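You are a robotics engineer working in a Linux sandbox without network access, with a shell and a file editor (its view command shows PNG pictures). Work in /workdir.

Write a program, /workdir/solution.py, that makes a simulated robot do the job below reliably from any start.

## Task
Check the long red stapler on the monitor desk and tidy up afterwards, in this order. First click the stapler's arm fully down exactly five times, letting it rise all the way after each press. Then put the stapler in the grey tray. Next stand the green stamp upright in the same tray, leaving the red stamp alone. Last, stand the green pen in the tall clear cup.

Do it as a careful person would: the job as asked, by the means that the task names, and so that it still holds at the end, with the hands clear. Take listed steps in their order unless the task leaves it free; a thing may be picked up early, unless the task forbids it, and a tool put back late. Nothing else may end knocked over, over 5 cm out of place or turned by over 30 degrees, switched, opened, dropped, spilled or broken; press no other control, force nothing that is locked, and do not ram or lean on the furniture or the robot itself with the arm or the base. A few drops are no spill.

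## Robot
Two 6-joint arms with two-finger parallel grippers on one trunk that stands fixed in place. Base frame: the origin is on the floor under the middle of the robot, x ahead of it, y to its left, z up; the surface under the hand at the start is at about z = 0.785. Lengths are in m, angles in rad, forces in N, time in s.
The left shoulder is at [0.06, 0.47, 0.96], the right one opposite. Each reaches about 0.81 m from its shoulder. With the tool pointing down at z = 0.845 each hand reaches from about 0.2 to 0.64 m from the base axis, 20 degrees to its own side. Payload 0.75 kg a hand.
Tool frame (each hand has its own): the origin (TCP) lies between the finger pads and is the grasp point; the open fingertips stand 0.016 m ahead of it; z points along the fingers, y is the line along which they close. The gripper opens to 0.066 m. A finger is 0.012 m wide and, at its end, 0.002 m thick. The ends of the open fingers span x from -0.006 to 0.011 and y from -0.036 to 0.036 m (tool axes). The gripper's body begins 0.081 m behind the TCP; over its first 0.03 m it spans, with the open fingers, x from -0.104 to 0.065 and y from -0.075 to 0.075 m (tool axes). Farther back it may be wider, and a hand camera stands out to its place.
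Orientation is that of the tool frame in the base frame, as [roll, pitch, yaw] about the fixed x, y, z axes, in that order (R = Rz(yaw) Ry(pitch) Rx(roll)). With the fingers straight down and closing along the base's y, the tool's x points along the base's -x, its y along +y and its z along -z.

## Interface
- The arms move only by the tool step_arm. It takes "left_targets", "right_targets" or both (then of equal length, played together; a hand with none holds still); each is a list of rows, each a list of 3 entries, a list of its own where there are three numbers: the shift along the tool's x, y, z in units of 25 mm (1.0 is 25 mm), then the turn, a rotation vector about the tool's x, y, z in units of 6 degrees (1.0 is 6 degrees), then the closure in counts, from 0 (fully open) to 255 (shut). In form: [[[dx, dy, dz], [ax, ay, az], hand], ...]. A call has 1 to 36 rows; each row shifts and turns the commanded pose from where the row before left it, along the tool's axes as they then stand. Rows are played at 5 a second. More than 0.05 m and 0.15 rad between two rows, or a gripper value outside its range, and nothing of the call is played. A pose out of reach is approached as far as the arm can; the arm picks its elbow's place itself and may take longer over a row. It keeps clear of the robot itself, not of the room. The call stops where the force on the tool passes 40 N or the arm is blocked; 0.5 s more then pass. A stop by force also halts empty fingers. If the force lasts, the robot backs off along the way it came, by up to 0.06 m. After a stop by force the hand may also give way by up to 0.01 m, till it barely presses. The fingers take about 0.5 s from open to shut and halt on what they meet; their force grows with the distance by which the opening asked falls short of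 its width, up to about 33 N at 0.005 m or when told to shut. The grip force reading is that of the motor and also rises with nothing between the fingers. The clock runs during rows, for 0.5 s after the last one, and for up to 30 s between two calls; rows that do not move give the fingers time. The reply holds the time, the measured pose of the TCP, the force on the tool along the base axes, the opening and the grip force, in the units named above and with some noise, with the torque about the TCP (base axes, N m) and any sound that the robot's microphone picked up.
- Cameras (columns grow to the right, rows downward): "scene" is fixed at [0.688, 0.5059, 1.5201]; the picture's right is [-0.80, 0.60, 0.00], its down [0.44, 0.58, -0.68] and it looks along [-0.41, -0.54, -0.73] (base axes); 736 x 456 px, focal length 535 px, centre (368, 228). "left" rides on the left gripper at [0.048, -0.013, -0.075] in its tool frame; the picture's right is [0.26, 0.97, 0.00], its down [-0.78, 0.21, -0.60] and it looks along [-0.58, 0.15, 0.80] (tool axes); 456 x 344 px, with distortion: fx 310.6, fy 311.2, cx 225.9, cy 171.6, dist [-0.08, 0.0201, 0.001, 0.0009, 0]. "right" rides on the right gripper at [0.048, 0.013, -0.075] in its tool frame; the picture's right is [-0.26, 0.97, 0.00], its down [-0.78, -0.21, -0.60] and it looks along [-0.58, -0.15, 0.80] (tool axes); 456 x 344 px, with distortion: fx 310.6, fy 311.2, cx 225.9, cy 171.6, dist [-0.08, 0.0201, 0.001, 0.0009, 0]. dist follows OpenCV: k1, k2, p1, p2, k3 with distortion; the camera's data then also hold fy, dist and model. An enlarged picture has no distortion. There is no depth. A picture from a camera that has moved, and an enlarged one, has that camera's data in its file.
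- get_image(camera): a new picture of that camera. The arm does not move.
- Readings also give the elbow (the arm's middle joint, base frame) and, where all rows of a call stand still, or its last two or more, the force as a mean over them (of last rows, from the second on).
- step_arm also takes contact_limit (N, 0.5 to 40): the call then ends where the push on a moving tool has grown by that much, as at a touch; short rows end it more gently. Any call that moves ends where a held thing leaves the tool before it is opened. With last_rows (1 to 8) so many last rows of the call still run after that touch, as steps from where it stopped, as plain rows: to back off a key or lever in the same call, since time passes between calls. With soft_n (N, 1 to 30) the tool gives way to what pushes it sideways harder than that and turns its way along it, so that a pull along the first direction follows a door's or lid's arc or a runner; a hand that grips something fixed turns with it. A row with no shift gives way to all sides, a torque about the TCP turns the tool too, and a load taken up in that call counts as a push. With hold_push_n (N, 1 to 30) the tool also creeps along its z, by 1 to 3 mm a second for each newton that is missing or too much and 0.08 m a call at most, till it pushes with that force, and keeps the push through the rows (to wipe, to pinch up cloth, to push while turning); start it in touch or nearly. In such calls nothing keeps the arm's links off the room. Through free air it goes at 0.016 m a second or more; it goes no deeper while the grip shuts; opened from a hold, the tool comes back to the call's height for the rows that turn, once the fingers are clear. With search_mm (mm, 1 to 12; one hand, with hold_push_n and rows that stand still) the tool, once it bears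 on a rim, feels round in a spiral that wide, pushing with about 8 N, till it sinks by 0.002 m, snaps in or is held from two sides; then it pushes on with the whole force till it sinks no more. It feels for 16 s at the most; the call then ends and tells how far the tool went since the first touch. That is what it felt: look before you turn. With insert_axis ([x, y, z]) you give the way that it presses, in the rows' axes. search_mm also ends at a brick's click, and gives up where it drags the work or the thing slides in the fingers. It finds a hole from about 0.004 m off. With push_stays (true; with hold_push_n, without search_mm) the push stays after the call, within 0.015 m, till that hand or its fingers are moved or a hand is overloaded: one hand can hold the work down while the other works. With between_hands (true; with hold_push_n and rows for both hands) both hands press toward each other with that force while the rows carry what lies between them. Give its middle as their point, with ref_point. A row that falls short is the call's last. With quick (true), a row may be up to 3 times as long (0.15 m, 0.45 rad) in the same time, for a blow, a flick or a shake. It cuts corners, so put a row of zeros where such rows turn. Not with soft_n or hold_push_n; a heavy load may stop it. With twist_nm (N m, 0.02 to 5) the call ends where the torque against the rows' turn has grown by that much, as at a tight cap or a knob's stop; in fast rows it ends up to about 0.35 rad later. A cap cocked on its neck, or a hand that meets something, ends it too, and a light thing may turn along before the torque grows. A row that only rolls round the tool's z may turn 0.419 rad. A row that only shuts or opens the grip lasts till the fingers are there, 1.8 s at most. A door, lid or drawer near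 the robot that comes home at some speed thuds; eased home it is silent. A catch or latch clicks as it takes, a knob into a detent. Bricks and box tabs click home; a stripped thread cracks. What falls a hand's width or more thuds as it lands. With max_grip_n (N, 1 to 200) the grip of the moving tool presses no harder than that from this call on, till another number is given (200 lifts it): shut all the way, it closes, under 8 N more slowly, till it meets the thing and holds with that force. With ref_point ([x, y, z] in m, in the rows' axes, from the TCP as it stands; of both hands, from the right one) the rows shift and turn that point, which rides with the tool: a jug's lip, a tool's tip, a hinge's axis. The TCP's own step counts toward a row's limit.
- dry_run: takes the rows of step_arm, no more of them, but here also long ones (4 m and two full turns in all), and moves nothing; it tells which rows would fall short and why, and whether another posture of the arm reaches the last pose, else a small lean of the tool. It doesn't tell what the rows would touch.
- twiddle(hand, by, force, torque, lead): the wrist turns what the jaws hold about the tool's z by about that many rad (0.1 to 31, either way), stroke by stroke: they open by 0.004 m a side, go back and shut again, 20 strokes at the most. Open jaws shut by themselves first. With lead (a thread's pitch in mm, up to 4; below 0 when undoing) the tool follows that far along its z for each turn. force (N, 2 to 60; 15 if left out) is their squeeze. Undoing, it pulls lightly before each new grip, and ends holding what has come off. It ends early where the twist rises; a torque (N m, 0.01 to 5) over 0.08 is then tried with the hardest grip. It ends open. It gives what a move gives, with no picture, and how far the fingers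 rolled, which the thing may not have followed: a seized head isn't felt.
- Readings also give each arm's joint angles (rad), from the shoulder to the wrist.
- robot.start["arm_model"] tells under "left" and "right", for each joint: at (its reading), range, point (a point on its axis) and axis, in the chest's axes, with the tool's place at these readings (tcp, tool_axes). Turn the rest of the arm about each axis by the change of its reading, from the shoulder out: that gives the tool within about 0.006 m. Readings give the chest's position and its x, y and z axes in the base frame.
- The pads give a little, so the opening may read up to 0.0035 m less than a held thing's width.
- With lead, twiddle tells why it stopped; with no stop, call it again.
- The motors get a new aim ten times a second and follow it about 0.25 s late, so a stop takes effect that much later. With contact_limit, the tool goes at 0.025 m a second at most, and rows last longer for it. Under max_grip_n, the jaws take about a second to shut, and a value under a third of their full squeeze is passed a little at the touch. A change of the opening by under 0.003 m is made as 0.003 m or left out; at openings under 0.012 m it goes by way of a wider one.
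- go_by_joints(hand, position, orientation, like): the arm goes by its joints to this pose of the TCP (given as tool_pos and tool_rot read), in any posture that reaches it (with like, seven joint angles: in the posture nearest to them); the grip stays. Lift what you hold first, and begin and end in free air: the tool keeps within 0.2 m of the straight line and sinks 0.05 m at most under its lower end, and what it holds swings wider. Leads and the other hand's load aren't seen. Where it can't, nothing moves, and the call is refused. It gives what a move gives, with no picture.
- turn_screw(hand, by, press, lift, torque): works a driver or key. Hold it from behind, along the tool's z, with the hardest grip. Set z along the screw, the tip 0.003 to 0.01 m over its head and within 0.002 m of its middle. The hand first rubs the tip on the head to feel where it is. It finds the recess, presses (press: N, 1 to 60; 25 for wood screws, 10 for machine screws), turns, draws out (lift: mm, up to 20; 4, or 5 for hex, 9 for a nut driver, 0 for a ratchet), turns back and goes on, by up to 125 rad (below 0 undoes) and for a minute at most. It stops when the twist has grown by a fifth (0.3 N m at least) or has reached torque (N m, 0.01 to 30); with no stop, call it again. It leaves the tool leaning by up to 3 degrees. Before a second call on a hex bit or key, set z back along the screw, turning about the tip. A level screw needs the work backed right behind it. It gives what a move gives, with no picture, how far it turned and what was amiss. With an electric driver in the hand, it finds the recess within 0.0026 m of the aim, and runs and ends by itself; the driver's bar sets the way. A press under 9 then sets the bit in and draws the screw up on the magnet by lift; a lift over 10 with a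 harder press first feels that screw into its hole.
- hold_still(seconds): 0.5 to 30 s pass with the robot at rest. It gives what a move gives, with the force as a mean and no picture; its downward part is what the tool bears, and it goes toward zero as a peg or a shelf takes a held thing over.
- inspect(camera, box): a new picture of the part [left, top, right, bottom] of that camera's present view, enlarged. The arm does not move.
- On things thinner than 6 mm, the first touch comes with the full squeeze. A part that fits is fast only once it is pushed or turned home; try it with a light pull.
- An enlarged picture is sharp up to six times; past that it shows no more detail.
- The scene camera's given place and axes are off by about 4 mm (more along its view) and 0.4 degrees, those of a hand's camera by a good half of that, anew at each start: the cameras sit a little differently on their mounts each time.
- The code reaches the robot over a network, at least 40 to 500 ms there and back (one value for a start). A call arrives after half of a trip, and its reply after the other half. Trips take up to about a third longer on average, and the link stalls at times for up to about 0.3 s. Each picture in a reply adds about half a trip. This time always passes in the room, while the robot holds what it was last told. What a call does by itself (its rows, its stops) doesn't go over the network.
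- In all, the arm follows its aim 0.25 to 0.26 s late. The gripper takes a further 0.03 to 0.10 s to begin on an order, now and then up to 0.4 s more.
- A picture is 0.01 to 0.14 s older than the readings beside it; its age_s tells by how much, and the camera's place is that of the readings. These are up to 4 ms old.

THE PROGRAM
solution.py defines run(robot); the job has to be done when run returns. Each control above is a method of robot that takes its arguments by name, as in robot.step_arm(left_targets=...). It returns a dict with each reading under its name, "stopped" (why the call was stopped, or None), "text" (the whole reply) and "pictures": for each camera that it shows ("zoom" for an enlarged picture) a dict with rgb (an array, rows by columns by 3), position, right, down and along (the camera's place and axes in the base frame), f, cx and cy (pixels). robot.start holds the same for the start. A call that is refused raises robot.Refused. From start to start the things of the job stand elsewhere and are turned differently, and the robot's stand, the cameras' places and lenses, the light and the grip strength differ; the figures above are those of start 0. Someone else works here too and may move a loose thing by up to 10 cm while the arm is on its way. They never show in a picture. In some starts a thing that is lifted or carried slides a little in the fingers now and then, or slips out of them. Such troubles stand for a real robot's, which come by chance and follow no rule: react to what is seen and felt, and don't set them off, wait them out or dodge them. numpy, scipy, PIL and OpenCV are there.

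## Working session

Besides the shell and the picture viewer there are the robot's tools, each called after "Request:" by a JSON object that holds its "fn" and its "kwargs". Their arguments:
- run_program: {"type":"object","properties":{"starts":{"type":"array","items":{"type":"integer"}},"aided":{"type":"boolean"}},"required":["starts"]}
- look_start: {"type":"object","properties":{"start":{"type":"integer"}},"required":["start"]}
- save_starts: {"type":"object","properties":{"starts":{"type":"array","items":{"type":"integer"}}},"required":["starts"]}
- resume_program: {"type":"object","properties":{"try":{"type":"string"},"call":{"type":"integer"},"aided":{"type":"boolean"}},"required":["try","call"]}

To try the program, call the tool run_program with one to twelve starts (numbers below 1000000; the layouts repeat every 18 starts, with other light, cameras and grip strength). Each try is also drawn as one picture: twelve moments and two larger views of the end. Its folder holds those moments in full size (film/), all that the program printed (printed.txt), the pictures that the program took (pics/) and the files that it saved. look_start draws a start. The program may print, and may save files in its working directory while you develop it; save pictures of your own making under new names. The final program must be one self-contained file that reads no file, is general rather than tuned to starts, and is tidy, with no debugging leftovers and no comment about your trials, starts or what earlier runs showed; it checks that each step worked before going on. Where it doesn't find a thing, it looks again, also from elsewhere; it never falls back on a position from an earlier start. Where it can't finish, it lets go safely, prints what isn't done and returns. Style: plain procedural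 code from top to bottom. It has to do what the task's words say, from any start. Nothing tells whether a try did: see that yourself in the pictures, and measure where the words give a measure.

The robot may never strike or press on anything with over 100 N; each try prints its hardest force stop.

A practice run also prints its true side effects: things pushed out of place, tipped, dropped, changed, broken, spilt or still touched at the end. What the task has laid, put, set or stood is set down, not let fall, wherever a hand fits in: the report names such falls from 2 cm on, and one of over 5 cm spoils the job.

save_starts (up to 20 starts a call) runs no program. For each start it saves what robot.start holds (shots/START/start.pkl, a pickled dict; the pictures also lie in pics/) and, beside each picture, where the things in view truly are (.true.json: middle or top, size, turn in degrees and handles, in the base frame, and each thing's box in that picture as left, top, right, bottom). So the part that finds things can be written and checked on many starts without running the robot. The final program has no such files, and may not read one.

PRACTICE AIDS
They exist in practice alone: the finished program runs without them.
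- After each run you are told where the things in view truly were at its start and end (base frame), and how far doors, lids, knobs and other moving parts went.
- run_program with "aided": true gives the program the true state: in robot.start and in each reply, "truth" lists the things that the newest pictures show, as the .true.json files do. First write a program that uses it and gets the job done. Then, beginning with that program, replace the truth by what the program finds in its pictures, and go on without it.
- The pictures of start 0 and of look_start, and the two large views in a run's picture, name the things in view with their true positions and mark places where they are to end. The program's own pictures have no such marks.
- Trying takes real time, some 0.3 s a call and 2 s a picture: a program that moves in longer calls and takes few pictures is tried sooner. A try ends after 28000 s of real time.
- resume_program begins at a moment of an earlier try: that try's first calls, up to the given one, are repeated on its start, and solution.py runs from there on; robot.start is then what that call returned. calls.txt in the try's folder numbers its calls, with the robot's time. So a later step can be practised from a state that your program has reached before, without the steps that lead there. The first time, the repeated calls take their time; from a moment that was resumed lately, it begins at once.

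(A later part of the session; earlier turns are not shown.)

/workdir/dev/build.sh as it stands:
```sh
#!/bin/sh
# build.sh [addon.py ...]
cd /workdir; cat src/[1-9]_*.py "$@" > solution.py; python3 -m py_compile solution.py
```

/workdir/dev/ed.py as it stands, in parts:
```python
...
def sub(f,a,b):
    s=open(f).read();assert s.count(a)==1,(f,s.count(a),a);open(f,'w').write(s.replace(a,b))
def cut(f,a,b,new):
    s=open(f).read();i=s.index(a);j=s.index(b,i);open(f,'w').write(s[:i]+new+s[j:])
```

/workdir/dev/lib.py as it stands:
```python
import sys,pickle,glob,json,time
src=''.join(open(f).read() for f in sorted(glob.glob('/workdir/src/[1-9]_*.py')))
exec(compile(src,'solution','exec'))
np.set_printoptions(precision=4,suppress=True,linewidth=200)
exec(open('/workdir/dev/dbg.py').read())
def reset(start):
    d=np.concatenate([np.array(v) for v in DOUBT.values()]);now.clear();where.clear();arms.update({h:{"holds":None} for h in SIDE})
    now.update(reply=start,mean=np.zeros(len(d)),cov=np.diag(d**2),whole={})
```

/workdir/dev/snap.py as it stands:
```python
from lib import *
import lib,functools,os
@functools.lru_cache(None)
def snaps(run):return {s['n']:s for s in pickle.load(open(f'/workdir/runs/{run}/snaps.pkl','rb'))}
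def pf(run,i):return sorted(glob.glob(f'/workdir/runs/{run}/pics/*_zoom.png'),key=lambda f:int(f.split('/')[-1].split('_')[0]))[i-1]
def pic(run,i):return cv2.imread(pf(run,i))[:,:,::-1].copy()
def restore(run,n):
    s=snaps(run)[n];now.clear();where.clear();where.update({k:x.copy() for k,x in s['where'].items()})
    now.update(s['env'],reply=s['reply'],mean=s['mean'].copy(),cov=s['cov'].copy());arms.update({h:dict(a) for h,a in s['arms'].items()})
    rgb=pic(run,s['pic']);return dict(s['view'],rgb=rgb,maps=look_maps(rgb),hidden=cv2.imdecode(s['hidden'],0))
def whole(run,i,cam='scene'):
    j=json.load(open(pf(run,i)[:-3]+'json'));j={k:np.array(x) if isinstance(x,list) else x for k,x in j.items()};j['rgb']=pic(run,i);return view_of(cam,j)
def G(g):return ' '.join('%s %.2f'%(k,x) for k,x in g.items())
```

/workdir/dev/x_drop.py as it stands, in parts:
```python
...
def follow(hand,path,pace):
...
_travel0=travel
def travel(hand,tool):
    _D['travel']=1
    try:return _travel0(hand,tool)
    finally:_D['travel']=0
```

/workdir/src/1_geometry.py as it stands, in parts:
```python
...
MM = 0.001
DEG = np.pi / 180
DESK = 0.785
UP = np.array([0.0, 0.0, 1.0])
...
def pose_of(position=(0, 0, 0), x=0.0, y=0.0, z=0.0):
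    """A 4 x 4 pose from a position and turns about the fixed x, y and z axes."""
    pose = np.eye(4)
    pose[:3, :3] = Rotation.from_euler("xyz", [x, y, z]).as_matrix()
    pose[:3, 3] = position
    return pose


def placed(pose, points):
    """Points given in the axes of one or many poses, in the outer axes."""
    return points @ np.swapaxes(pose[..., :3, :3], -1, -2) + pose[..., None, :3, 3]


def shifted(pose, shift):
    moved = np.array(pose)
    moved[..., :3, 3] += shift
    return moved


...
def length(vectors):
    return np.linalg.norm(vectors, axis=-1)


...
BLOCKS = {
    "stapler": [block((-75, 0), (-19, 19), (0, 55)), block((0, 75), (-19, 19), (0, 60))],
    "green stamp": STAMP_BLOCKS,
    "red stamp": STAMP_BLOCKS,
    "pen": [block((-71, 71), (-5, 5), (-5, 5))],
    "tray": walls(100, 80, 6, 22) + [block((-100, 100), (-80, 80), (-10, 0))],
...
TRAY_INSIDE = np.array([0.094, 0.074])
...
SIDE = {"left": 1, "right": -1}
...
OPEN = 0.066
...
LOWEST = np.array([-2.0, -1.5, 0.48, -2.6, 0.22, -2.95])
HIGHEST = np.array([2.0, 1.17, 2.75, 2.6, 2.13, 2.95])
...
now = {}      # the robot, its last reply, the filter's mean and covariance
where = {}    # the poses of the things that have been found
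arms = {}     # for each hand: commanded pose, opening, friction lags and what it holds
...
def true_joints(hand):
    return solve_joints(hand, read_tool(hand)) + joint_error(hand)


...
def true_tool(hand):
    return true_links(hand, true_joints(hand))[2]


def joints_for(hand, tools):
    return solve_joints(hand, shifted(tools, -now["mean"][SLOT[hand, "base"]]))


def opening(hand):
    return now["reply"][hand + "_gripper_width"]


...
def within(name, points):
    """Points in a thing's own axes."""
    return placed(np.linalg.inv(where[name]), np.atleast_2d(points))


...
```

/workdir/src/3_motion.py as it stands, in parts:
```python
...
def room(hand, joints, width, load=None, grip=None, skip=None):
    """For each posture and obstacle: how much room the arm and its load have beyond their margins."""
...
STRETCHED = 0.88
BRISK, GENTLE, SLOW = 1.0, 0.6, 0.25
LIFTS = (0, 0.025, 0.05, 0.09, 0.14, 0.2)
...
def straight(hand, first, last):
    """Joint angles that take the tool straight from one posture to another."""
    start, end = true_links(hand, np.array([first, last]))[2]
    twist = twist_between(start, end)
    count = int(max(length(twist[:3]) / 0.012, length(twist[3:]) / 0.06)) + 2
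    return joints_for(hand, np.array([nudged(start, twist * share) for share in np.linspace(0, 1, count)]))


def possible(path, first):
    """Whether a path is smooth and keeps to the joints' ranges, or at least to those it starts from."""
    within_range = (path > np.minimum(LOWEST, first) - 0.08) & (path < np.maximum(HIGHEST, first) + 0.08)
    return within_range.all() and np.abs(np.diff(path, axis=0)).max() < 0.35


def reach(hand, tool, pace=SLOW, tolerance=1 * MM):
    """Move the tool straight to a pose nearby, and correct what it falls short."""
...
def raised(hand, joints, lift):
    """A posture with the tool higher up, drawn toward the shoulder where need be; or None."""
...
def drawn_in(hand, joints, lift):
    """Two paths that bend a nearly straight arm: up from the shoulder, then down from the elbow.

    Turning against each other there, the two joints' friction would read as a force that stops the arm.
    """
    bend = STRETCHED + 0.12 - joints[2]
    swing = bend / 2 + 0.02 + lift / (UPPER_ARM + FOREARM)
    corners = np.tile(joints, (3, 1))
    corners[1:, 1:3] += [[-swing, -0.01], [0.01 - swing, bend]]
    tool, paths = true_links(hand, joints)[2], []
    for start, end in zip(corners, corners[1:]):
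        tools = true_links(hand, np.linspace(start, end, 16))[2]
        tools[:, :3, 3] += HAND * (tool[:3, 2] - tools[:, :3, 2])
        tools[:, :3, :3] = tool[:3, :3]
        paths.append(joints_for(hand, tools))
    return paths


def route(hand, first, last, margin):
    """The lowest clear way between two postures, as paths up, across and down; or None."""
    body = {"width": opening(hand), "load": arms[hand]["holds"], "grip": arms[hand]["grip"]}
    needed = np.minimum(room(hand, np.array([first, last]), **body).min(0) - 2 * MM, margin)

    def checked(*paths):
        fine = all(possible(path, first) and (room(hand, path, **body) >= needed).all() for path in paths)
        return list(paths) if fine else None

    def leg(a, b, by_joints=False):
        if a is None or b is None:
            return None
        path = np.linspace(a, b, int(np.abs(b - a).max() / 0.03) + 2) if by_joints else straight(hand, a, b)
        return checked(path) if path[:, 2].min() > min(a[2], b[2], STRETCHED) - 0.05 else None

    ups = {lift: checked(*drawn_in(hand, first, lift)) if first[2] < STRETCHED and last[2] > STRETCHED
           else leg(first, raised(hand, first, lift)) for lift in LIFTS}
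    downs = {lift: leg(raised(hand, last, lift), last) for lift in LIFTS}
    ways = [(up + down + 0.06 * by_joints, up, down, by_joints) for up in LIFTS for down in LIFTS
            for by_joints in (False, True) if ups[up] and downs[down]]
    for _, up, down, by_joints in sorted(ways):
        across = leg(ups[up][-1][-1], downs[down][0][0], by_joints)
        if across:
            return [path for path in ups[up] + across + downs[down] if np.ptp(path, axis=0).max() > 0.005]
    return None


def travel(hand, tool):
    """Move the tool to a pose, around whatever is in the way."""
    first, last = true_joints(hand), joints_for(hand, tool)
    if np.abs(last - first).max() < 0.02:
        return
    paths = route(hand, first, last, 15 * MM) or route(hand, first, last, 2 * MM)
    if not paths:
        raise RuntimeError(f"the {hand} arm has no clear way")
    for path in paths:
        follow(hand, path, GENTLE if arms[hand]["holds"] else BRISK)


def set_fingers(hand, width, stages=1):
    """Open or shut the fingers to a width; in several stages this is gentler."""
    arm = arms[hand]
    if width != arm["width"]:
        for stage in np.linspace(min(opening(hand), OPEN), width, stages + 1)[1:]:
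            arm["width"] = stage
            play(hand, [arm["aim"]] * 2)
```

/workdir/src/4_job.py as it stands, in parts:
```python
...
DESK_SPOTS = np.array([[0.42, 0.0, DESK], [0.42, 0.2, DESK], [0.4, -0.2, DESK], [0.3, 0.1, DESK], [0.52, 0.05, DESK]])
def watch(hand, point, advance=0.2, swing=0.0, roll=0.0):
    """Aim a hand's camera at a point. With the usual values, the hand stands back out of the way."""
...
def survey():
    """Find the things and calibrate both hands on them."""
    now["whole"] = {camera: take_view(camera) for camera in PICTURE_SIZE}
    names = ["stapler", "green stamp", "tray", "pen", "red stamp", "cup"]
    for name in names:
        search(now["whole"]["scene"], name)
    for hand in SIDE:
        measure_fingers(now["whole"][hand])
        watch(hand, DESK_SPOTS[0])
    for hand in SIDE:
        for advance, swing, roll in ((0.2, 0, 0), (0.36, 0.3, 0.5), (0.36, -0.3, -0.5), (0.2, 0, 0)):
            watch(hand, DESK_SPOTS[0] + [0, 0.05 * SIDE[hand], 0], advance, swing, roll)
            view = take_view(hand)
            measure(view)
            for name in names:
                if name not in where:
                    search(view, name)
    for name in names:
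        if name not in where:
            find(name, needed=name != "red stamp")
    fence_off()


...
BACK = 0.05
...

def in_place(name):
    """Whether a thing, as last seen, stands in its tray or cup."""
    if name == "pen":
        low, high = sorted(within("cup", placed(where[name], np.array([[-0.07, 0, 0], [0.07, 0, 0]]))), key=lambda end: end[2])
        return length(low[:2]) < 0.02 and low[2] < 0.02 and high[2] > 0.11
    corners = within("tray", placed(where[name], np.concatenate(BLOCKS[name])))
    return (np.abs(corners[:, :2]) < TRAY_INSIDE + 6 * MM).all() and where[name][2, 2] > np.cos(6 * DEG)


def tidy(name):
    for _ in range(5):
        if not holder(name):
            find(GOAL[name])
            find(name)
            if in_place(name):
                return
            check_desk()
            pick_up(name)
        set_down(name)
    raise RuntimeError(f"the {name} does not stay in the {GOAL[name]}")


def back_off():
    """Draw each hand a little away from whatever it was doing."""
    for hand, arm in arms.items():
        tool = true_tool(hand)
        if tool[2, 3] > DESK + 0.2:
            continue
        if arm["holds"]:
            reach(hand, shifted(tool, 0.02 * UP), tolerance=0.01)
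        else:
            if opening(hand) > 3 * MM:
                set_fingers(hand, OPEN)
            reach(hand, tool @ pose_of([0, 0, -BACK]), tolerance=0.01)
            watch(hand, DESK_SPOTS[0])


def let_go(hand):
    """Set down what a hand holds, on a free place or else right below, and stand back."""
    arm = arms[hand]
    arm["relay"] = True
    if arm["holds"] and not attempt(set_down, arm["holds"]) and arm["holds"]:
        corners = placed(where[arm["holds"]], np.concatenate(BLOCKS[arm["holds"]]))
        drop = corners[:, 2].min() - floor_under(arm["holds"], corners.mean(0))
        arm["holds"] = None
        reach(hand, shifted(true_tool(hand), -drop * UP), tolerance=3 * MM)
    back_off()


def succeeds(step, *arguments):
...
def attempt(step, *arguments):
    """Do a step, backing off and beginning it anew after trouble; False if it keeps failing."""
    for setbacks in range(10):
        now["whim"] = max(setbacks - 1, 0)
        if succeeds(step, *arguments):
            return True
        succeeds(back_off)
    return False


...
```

```bash
cd /workdir; sed -n '/DROP pen/,$p' runs/012_start13/log.txt | head -120 | cut -c1-170
```

```text
 540.4 c344 DROP pen [386.2 181.8 927.3]
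 548.6 c346 !! play the pen slipped out of the fingers
 548.6 c346 == back_off
 548.6 c346 == tidy pen
 548.6 c346 == find cup
 548.6 c347  see v126 scene f2037 red+100/27 cup?100/25
 548.6 c348  see v127 left f598 
 548.6 c349  see v128 right f1535 red+100/130 cup+100/100
 548.6 c349  look cup True moved [-0.2 -0.3 -0. ] [-0.   0.   0.5] at [462.6 237.  785.4] err [-0.9  0.1]
 548.6 c349 == find pen
 548.6 c352  search scene pen False False 
 548.6 c353  see v129 left f1187 tra+93/44 sta+100/100 gre+100/100 pen-0/42
 548.6 c354  search left pen False False 
 548.6 c355  see v130 right f961 red+100/38 cup+100/61 pen+122/69
 548.6 c355  search right pen False True [335.6 194.7 790. ]
 548.6 c356  see v131 scene f1747 cup?100/23
 548.6 c357  see v132 left f579 
 548.6 c358  see v133 right f961 cup+100/59 pen+122/69
 548.6 c358  look pen True moved [-0.1 -0.2  0. ] [ 0. -0.  0.] at [335.5 194.5 790. ] err [ 0.1 -1.3]
 548.6 c359  see v134 scene f567 red?100/22 cup?100/20 tra+98/95 sta+100/100 gre+100/130
 548.6 c359 == pick_up pen
 548.6 c359 PLAN pen left tilt 10 turn 180 [30.3  0.  13.1] 
 556.8 c360  travel r [ 172.9 -213.8 1130.9] miss [ 1.2  0.6 -0.5] 0.3deg q [ 1.2 -0.6  2.  -0.   1.2  0. ] w66.1
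 564.1 c362  travel l [304.7 170.7 852.3] miss [ 0.5  1.2 -2.5] 0.3deg q [-1.   0.3  1.9  0.2  1.  -1.8] w28.1
 564.1 c363  see v135 left f292 pen+125/99
 564.1 c364  see v136 scene f1747 red?100/9 cup+98/100 pen+98/102
 564.1 c364  look pen True moved [ 0.   0.8 -0.1] [-0.   0.  -0.2] at [335.5 195.5 789.9] err [ 0.1 -0.3]
 568.8 c366  reach l [308.5 174.6 824.6] miss [-0.9  0.  -0.2] 0.4deg F [ 4.9 -6.5  1. ] w28.1
 568.8 c367  see v137 left f292 pen+125/97
 568.8 c367  look pen True moved [ 0.1  0.1 -0. ] [-0.  0. -0.] at [335.6 195.5 789.9] err [ 0.2 -0.2]
 573.7 c370  reach l [311.6 177.  803. ] miss [-0.   0.2  0. ] 0.2deg F [-12.   12.3   6.7] w28.4
 577.6 c373  fingers l 0 ->8.4 32.7
 579.9 c374  reach l [312.  176.1 828.1] miss [-0.8 -1.6 -0.1] 0.2deg F [ -1.6   3.  -10.7] w8.4
 579.9 c374 == set_down pen
 579.9 c377  see v138 left f292 
 579.9 c377  see v139 scene f1702 red?100/11 cup+98/78 pen+111/69
 579.9 c377  see v140 right f1039 red+100/88 cup+100/78 pen?0/3
 579.9 c377  look pen True moved [-1.2 -0.2 -3.1] [ 0.2 -2.8 -0.2] TCP in thing [30.6  0.7 11.4] held
 582.8 c378  travel r [ 200.2 -223.7 1138.8] miss [ 0.9 -2.1 -0.2] 0.1deg q [ 1.1 -0.6  2.  -0.   1.1  0. ] w66.1
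 582.8 c378 == find cup
 582.8 c379  see v141 scene f2037 red+100/52 cup+98/100 pen+114/69
 582.8 c379  look cup True moved [-0.1 -0.   0. ] [-0.   0.   0.1] at [462.4 237.3 785.4] err [-0.9  0.3]
 599.3 c383  travel l [462.9 248.8 987. ] miss [-3.4 -1.2 -0.7] 0.5deg q [-0.1  0.4  1.9 -1.5  1.4 -0.9] w8.4
 599.3 c384  see v142 scene f2037 red+95/33
 599.3 c385  see v143 left f446 tra?75/6
 599.3 c386  see v144 right f1513 red+100/130 cup+100/100 pen?90/39
 599.3 c386  look cup True moved [-0.3 -0.  -0. ] [-0.  -0.   0.2] at [462.1 237.2 785.4] err [-1.1  0.3]
 599.3 c389  see v145 left f292 tra+89/69 sta-40/66 gre+100/130
 599.3 c389  see v146 scene f1411 red+100/33
 599.3 c389  see v147 right f1141 red+100/72 cup?100/36 pen+99/75
 599.3 c389  look pen True moved [ 0.7 -0.   1.8] [0.1 1.6 0.7] TCP in thing [30.5  1.1 12.5] held
 605.4 c392  reach l [462.8 249.9 986.9] miss [ 0.8  0.1 -0.2] 0.2deg F [-15.6  -1.1   2.5] w8.4
 607.7 c393  reach l [462.8 249.9 961.9] miss [0.9 0.1 0.5] 0.4deg F [-0.6  1.3  4.1] w8.4
 607.7 c394  see v148 scene f2037 red+100/44 pen?0/2
 607.7 c395  see v149 left f410 tra?100/5
 607.7 c396  see v150 right f1513 red+100/130 cup+100/95 pen+91/62
 607.7 c396  look cup True moved [-0.2 -0.1 -0. ] [-0.   0.   0.1] at [461.8 237.2 785.4] err [-1.1  0.2]
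 607.7 c399  see v151 left f292 tra+91/72 sta-28/100 gre+100/100
 607.7 c399  see v152 scene f1460 red+100/44
 607.7 c399  see v153 right f1160 red+100/130 cup?97/45 pen+96/75
 607.7 c399  look pen True moved [ 0.2 -0.2 -0.1] [ 0.2  0.9 -0.2] TCP in thing [30.5  0.8 12. ] held
 615.0 c403  reach l [462.3 249.3 961.9] miss [ 0.3  0.1 -0.7] 0.4deg F [-15.4   0.4   3. ] w8.4
 619.1 c404  reach l [462.3 249.3 891.9] miss [-0.2  0.9 -0.1] 0.4deg F [-11.3   2.    5.1] w8.4
 622.8 c407  fingers l 0.028 ->28.4 0.0
 626.0 c408  reach l [462.5 297.8 899.4] miss [-2.4  1.2 -1.9] 0.5deg F [11.9 -0.7 -8.8] w28.4
 633.6 c409  travel l [ 288.6  337.  1108.6] miss [-1.1 -5.5 -7.6] 2.0deg q [-0.5 -0.5  1.9 -0.   1.5  0. ] w28.4
 635.7 c410 == find cup
 635.7 c411  see v154 scene f2037 red+100/52 cup+97/94 pen-29/94
 635.7 c411  look cup True moved [ 0.1 -0.   0. ] [-0.  0.  0.] at [461.8 237.2 785.4] err [-1.1  0.3]
 635.7 c411 == find pen
 635.7 c412  see v155 scene f1568 red+100/52 cup+98/94 pen-29/94
 635.7 c413  see v156 left f708 red+100/108 cup+95/86 pen+80/66
 635.7 c413  look pen True moved [10.9  9.   6.6] [-8.3 -1.7 -0.4] at [472.8 245.3 868.2] err [ 8.9 -0.5]
 635.7 c413 == tidy stapler
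 635.7 c413 == find tray
 635.7 c414  see v157 scene f1338 tra+93/95 sta+100/100 gre+100/100
 635.7 c414  look tray True moved [-0.   0.6 -0. ] [ 0. -0. -0.] at [ 361.8 -247.6  784.8] err [ 1.9 -1.6]
 635.7 c414 == find stapler
 635.7 c415  see v158 scene f2021 tra+100/95 sta+100/100 gre+100/100
 635.7 c415  look stapler True moved [0.  0.1 0. ] [ 0. -0.  0.] at [ 394.8 -255.8  788.7] err [ 0.9 -0.9]
 635.7 c415 == tidy green stamp
 635.7 c415 == find tray
 635.7 c416  see v159 scene f1334 tra+92/95 sta+100/100 gre+100/100
 635.7 c416  look tray True moved [ 0.  0. -0.] [ 0. -0. -0.] at [ 361.8 -247.3  784.8] err [ 1.9 -1.4]
 635.7 c416 == find green stamp
 635.7 c417  see v160 scene f2973 tra+98/95 sta+100/100 gre+100/130
 635.7 c417  look green stamp True moved [-0.1  0.1 -0. ] [-0.1  0.   0. ] at [ 343.1 -201.   789.1] err [ 1.2 -0.2]
 635.7 c417 == tidy pen
 635.7 c417 == find cup
 635.7 c418  see v161 scene f2037 red+100/52 cup+95/97 pen-0/89
 635.7 c418  look cup True moved [0. 0. 0.] [-0.   0.   0.1] at [461.8 237.3 785.4] err [-1.1  0.1]
 635.7 c418 == find pen
 635.7 c419  see v162 scene f1513 red+100/52 cup+98/97 pen-0/89
 635.7 c420  see v163 left f702 red+100/107 cup+96/86 pen?62/66
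 635.7 c421  see v164 right f1196 red+100/130 cup+100/95 pen+78/75
 635.7 c421  look pen True moved [-9.1  4.5 13. ] [ 0.4  0.4 -0.9] at [463.8 249.9 881.2] err [-0.2  3.8]
 635.7 c422  see v165 scene f567 red+100/52 cup+100/91 tra+98/95 sta+100/100 gre+100/100 pen-12/88
 635.7 c422 == find pen
 635.7 c423  see v166 scene f1495 red+100/52 cup+97/92 pen-10/91
 635.7 c424  see v167 left f674 red+100/107 cup+96/86 pen+71/66
 635.7 c424  look pen True moved [ 0. -0.  0.] [-0.   0.   0.1] at [463.8 249.9 881.2] err [-0.2  3.9]
 635.7 c424 == pick_up pen
 635.7 c424 PLAN pen left tilt 20 turn 180 [32.2 -0.  13.8] 
 643.5 c425  travel r [ 199.9 -222.5 1141.3] miss [3.8 0.1 1.8] 0.5deg q [ 1.1 -0.7  2.  -0.   1.1  0. ] w66.1
 652.4 c427  travel l [462.5 317.1 921.2] miss [ 0.  -0.6 -0.2] 0.7deg q [ 0.1  0.5  1.9 -1.4  1.5 -0.7] w28.1
 652.4 c428  see v168 left f292 cup+88/75 tra+92/59 gre+100/39 pen-19/96
 652.4 c429  see v169 scene f1495 red+100/52 cup+94/80 pen-10/91
 652.4 c430  see v170 right f1186 red+100/130 cup+100/70 pen+83/75
 652.4 c430  look pen False moved [-0.2  0.  -0.2] [ 0.1  0.1 -0.6] at [463.6 249.9 881. ] err [-0.4  3.9]
 652.4 c430 !! pick_up the pen is not where it was
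 652.4 c430 == back_off
 658.1 c432  reach l [462.6 365.8 932.2] miss [1.6 0.7 3.5] 1.1deg F [-7.1 -3.4 -3.4] w66.1
 667.8 c434  travel l [ 225.5  253.9 1117.8] miss [ 0.2 -3.1 -0.7] 1.0deg q [-0.9 -0.5  1.9 -0.   1.4  0. ] w66.1
 667.8 c434 == tidy pen
 667.8 c434 == find cup
 667.8 c435  see v171 scene f2037 red+100/52 cup+97/92 pen-3/91
 667.8 c435  look cup True moved [-0.1 -0.1  0. ] [-0.   0.   0.1] at [461.7 237.3 785.4] err [-1.2  0.2]
 667.8 c435 == find pen
 667.8 c436  see v172 scene f1495 red+100/52 cup+93/92 pen-11/91
 667.8 c437  see v173 left f618 red+98/114 cup+87/86 pen?62/69
```

```bash
cd /workdir; cat dev/ed.py; cat > /tmp/e1.py <<'EOF'
import sys;sys.path.append('dev')
from ed import *
sub(M,'''        tools[:, :3, :3] = tool[:3, :3]
        paths.append(joints_for(hand, tools))
''','''        tools[:, :3, :3] = tool[:3, :3]
        paths.append(np.clip(joints_for(hand, tools), np.minimum(LOWEST, joints), np.maximum(HIGHEST, joints)))
''')
cut(M,'def route(','def travel(','''def route(hand, first, last, margin, detours=0):
    """The lowest clear way between two postures, as paths up, across and down; or None.

    Where no plain way is clear, so many detours over random postures are tried.
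    """
    body = {"width": opening(hand), "load": arms[hand]["holds"], "grip": arms[hand]["grip"]}
    needed = np.minimum(room(hand, np.array([first, last]), **body).min(0) - 2 * MM, margin)

    def checked(*paths):
        fine = all(possible(path, first) and (room(hand, path, **body) >= needed).all() for path in paths)
        return list(paths) if fine else None

    def leg(a, b, by_joints=False):
        if a is None or b is None:
            return None
        path = np.linspace(a, b, int(np.abs(b - a).max() / 0.03) + 2) if by_joints else straight(hand, a, b)
        return checked(path) if path[:, 2].min() > min(a[2], b[2], STRETCHED) - 0.05 else None

    ups = {lift: checked(*drawn_in(hand, first, lift)) if first[2] < STRETCHED < last[2]
           else leg(first, raised(hand, first, lift)) for lift in LIFTS}
    downs = {lift: leg(raised(hand, last, lift), last) for lift in LIFTS}
    ways = [(up + down + 0.06 * by_joints, up, down, by_joints) for up in LIFTS for down in LIFTS
            for by_joints in (False, True) if ups[up] and downs[down]]
    for _, up, down, by_joints in sorted(ways):
        across = leg(ups[up][-1][-1], downs[down][0][0], by_joints)
        if across:
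            return ups[up] + across + downs[down]
    for share in np.linspace(0, 1, detours):
        up = ups[now["dice"].choice(LIFTS)] or [first[None]]
        down = downs[now["dice"].choice(LIFTS)] or [last[None]]
        a, b = up[-1][-1], down[0][0]
        via = a + (b - a) * now["dice"].random(6) + now["dice"].normal(0, 0.1 + 0.3 * share, 6)
        across = checked(np.linspace(a, via, 40), np.linspace(via, b, 40))
        if across:
            return up + across + down
    return None


''')
sub(M,'''route(hand, first, last, 2 * MM)
''','''route(hand, first, last, 2 * MM, detours=150)
''')
sub(M,'''    for path in paths:
        follow(hand, path, GENTLE if arms[hand]["holds"] else BRISK)
''','''    for path in paths:
        if np.ptp(path, axis=0).max() > 0.005:
            follow(hand, path, GENTLE if arms[hand]["holds"] else BRISK)
''')
cut(J,'def in_place(','def tidy(','''def in_place(name):
    """Whether a thing, as last seen, rests in its tray or cup."""
    pose = where[name]
    if name == "pen":
        # Nothing but the cup can hold the pen this steeply.
        return abs(pose[2, 0]) > np.cos(30 * DEG) and length(within("cup", pose[:3, 3])[0, :2]) < 0.035
    corners = within("tray", placed(pose, np.concatenate(BLOCKS[name])))
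    on_its_side = name == "stapler" and abs(pose[2, 1]) > np.cos(15 * DEG)
    return (np.abs(corners[:, :2]) < TRAY_INSIDE + 6 * MM).all() and (pose[2, 2] > np.cos(6 * DEG) or on_its_side)


''')
cut(J,'def back_off(','def let_go(','''def back_off(hand):
    """Draw a hand a little away from whatever it was doing."""
    tool = true_tool(hand)
    if tool[2, 3] > DESK + 0.2:
        return
    if arms[hand]["holds"]:
        reach(hand, shifted(tool, 0.02 * UP), tolerance=0.01)
        return
    if opening(hand) > 3 * MM:
        set_fingers(hand, OPEN)
    succeeds(reach, hand, tool @ pose_of([0, 0, -BACK]), SLOW, 0.01)
    watch(hand, DESK_SPOTS[0])


''')
sub(J,'''tolerance=3 * MM)
    back_off()
''','''tolerance=3 * MM)
    back_off(hand)
''')
sub(J,'''        succeeds(back_off)
''','''        for hand in SIDE:
            succeeds(back_off, hand)
''')
EOF
python3 /tmp/e1.py; cat > dev/t40.py <<'EOF'
from snap import *
restore('012_start7',56);now.update(whim=0,dice=np.random.default_rng(0))
h='right';first=true_joints(h)
def trav(hand,tool):
    last=joints_for(hand,tool)
    for k in (dict(),):
        r=route(hand,first,last,15*MM);print([(p[0],p[-1]) for p in r] if r else None)
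    lib.drawn_in=lambda h,j,l:[np.array([j,j+5])]
    t=time.time();r=route(hand,first,last,2*MM,150);print(time.time()-t,[(p[0],p[-1]) for p in r] if r else None)
lib.travel=trav;lib.set_fingers=lambda *a:0
watch(h,DESK_SPOTS[0])
EOF
python3 dev/t40.py; cat dev/t30.py dev/t31.py
```

```text
G,V,M,J=['/workdir/src/'+x for x in('1_geometry.py','2_vision.py','3_motion.py','4_job.py')]
def sub(f,a,b):
    s=open(f).read();assert s.count(a)==1,(f,s.count(a),a);open(f,'w').write(s.replace(a,b))
def cut(f,a,b,new):
    s=open(f).read();i=s.index(a);j=s.index(b,i);open(f,'w').write(s[:i]+new+s[j:])
None
0.37470388412475586 [(array([0.5787, 0.7996, 0.7405, 0.0727, 2.0917, 0.1225]), array([0.5787, 0.7996, 0.7405, 0.0727, 2.0917, 0.1225])), (array([0.5787, 0.7996, 0.7405, 0.0727, 2.0917, 0.1225]), array([ 0.8057,  0.0029,  0.9156, -0.0075,  1.9013,  0.0477])), (array([ 0.8057,  0.0029,  0.9156, -0.0075,  1.9013,  0.0477]), array([ 0.8947, -0.3277,  1.2525,  0.0085,  1.8413, -0.0186])), (array([ 0.8947, -0.3277,  1.2525,  0.0085,  1.8413, -0.0186]), array([ 0.8947, -0.5148,  1.9067,  0.0084,  1.3742, -0.0225]))]
# offline: planning for fallen things
import warnings;warnings.simplefilter('ignore')
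from plan import *
rng=np.random.default_rng(int(sys.argv[1]));name=sys.argv[2]
for s in range(int(sys.argv[1])%2,18,2):
    rb=fake(s);print(s,end=' ');t=time.time()
    try:
        for h in SIDE:watch(h,DESK_SPOTS[0])
        where['stapler']=where['tray']@pose_of([0,.04*rng.choice([-1,1]),TRAY_FLOOR])
        if name=='pen':where['green stamp']=where['tray']@pose_of([0,-within('tray',where['stapler'][:3,3])[0,1],TRAY_FLOOR])
        a,b=where[name][:3,3],where[GOAL[name]][:3,3]
        while 1:
            p=a+(b-a)*rng.random()+np.r_[rng.normal(0,.03,2),0];p[2]=floor_under(name,p)
            rp=resting_poses(name,True);k=min(len(rp)-1,1+(rng.random()<.2))
            T=pose_of(p,z=rng.random()*6.28)@rp[k];pts=placed(T,np.concatenate([skin(c,.005) for c in BLOCKS[name]]))
            if min(gap_to(c,within(o,pts)).min() for o in where if o!=name for c in BLOCKS[o])>0.001:break
        where[name]=T;print('rest',k,'tray'*int(p[2]>DESK),np.round(p[:2],2),end=' ')
        lib.set_down=lambda n,f=set_down:(f(n),print("->",np.round(where[n][:2,3],2),np.round(where[n][:3,2],1),end=" "))
        tidy(name)
    except RuntimeError as e:print('!!!',e,end=' ')
    print(rb.calls,rb.rows,'%.0fs'%(time.time()-t))
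# offline: things moved by the other person
import warnings;warnings.simplefilter('ignore')
from plan import *
import io,contextlib
seed=int(sys.argv[1]);rng=np.random.default_rng(seed)
for name in sys.argv[2:]:
  ok=0
  for s in range(seed%2,18,2):
   for rep in range(3):
    rb=fake(s);buf=io.StringIO();edge=where['green stamp'][0,3]-.31
    try:
      with contextlib.redirect_stdout(buf):
        for h in SIDE:watch(h,DESK_SPOTS[0])
        if name!='stapler':where['stapler']=where['tray']@pose_of([0,.04*rng.choice([-1,1]),TRAY_FLOOR])
        if name in('pen','cup'):where['green stamp']=where['tray']@pose_of([0,-within('tray',where['stapler'][:3,3])[0,1],TRAY_FLOOR])
        while 1:
            a=rng.random()*6.28;T=nudged(where[name],np.r_[np.array([np.cos(a),np.sin(a),0])*rng.uniform(.05,.1),0,0,rng.normal(0,.3)]);pts=placed(T,np.concatenate([skin(c,.005) for c in BLOCKS[name]]))
            if min(gap_to(c,within(o,pts)).min() for o in where if o!=name for c in BLOCKS[o])>0.015 and pts[:,0].min()>edge and min(length(T[:2,3]-shoulder(h)[:2]) for h in SIDE)<.73:break
        where[name]=T;print(s,name,np.round(T[:2,3],2),'r%.2f'%min(length(T[:2,3]-shoulder(h)[:2]) for h in SIDE),'yaw %.0f'%(np.arctan2(T[1,0],T[0,0])/DEG),'gap %.0f'%(1e3*min(gap_to(c,within(o,pts)).min() for o in where if o!=name for c in BLOCKS[o])),end=' ')
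        if name=='stapler':click_stapler()
        tidy('pen' if name=='cup' else name);ok+=1
    except RuntimeError as e:print(buf.getvalue(),'!!!',e)
  print(name,ok,'of 27',flush=True)
```

```bash
cd /workdir; cat > dev/t40.py <<'EOF'
from snap import *
restore('012_start7',56);now.update(whim=0,dice=np.random.default_rng(0))
h='right';first=true_joints(h)
def trav(hand,tool):
    last=joints_for(hand,tool)
    body={"width": opening(hand), "load": None, "grip": None}
    R=room(hand, np.array([first, last]), **body);needed = np.minimum(R.min(0) - 2 * MM, 15*MM);print(R[:,-1],needed[-1])
    for lift in LIFTS[:2]:
        for p in drawn_in(hand,first,lift):r=(room(hand,p,**body)-needed).min(0);print(lift,p[0],p[-1],possible(p,first),r.min(),r.argmin(),len(r))
    for m in (15,2):
        r=route(hand,first,last,m*MM);print([(p[0],p[-1]) for p in r] if r else None)
lib.travel=trav;lib.set_fingers=lambda *a:0
watch(h,DESK_SPOTS[0])
EOF
python3 dev/t40.py
```

```text
[0.009  0.0387] 0.00696597761879875
0 [0.5787 0.7996 0.7405 0.0727 2.0917 0.1225] [0.5787 0.6498 0.7305 0.0811 2.13   0.1373] True -0.002032428544985457 34 35
0 [0.5787 0.6498 0.7305 0.0811 2.13   0.1373] [0.5787 0.6598 1.     0.0685 1.9722 0.113 ] True -0.002032428544985457 34 35
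0.025 [0.5787 0.7996 0.7405 0.0727 2.0917 0.1225] [0.5787 0.6086 0.7305 0.084  2.13   0.1418] True -0.0020728682718733436 34 35
0.025 [0.5787 0.6086 0.7305 0.084  2.13   0.1418] [0.5787 0.6186 1.     0.0698 2.0134 0.1162] True -0.0020728682718733436 34 35
None
[(array([0.5787, 0.7996, 0.7405, 0.0727, 2.0917, 0.1225]), array([0.5787, 0.6498, 0.7305, 0.0811, 2.13  , 0.1373])), (array([0.5787, 0.6498, 0.7305, 0.0811, 2.13  , 0.1373]), array([0.5787, 0.6598, 1.    , 0.0685, 1.9722, 0.113 ])), (array([0.5787, 0.6598, 1.    , 0.0685, 1.9722, 0.113 ]), array([ 0.8947, -0.5148,  1.9067,  0.0084,  1.3742, -0.0225])), (array([ 0.8947, -0.5148,  1.9067,  0.0084,  1.3742, -0.0225]), array([ 0.8947, -0.5148,  1.9067,  0.0084,  1.3742, -0.0225]))]
```

```bash
cd /workdir; awk 'length>115{print FILENAME":"FNR": "length}' src/*.py; python3 -m pyflakes --version 2>&1 | head -1; dev/build.sh dev/dbg.py dev/log.py
```

```text
src/4_job.py:5: 118
src/4_job.py:174: 116
python3.13: No module named pyflakes
```

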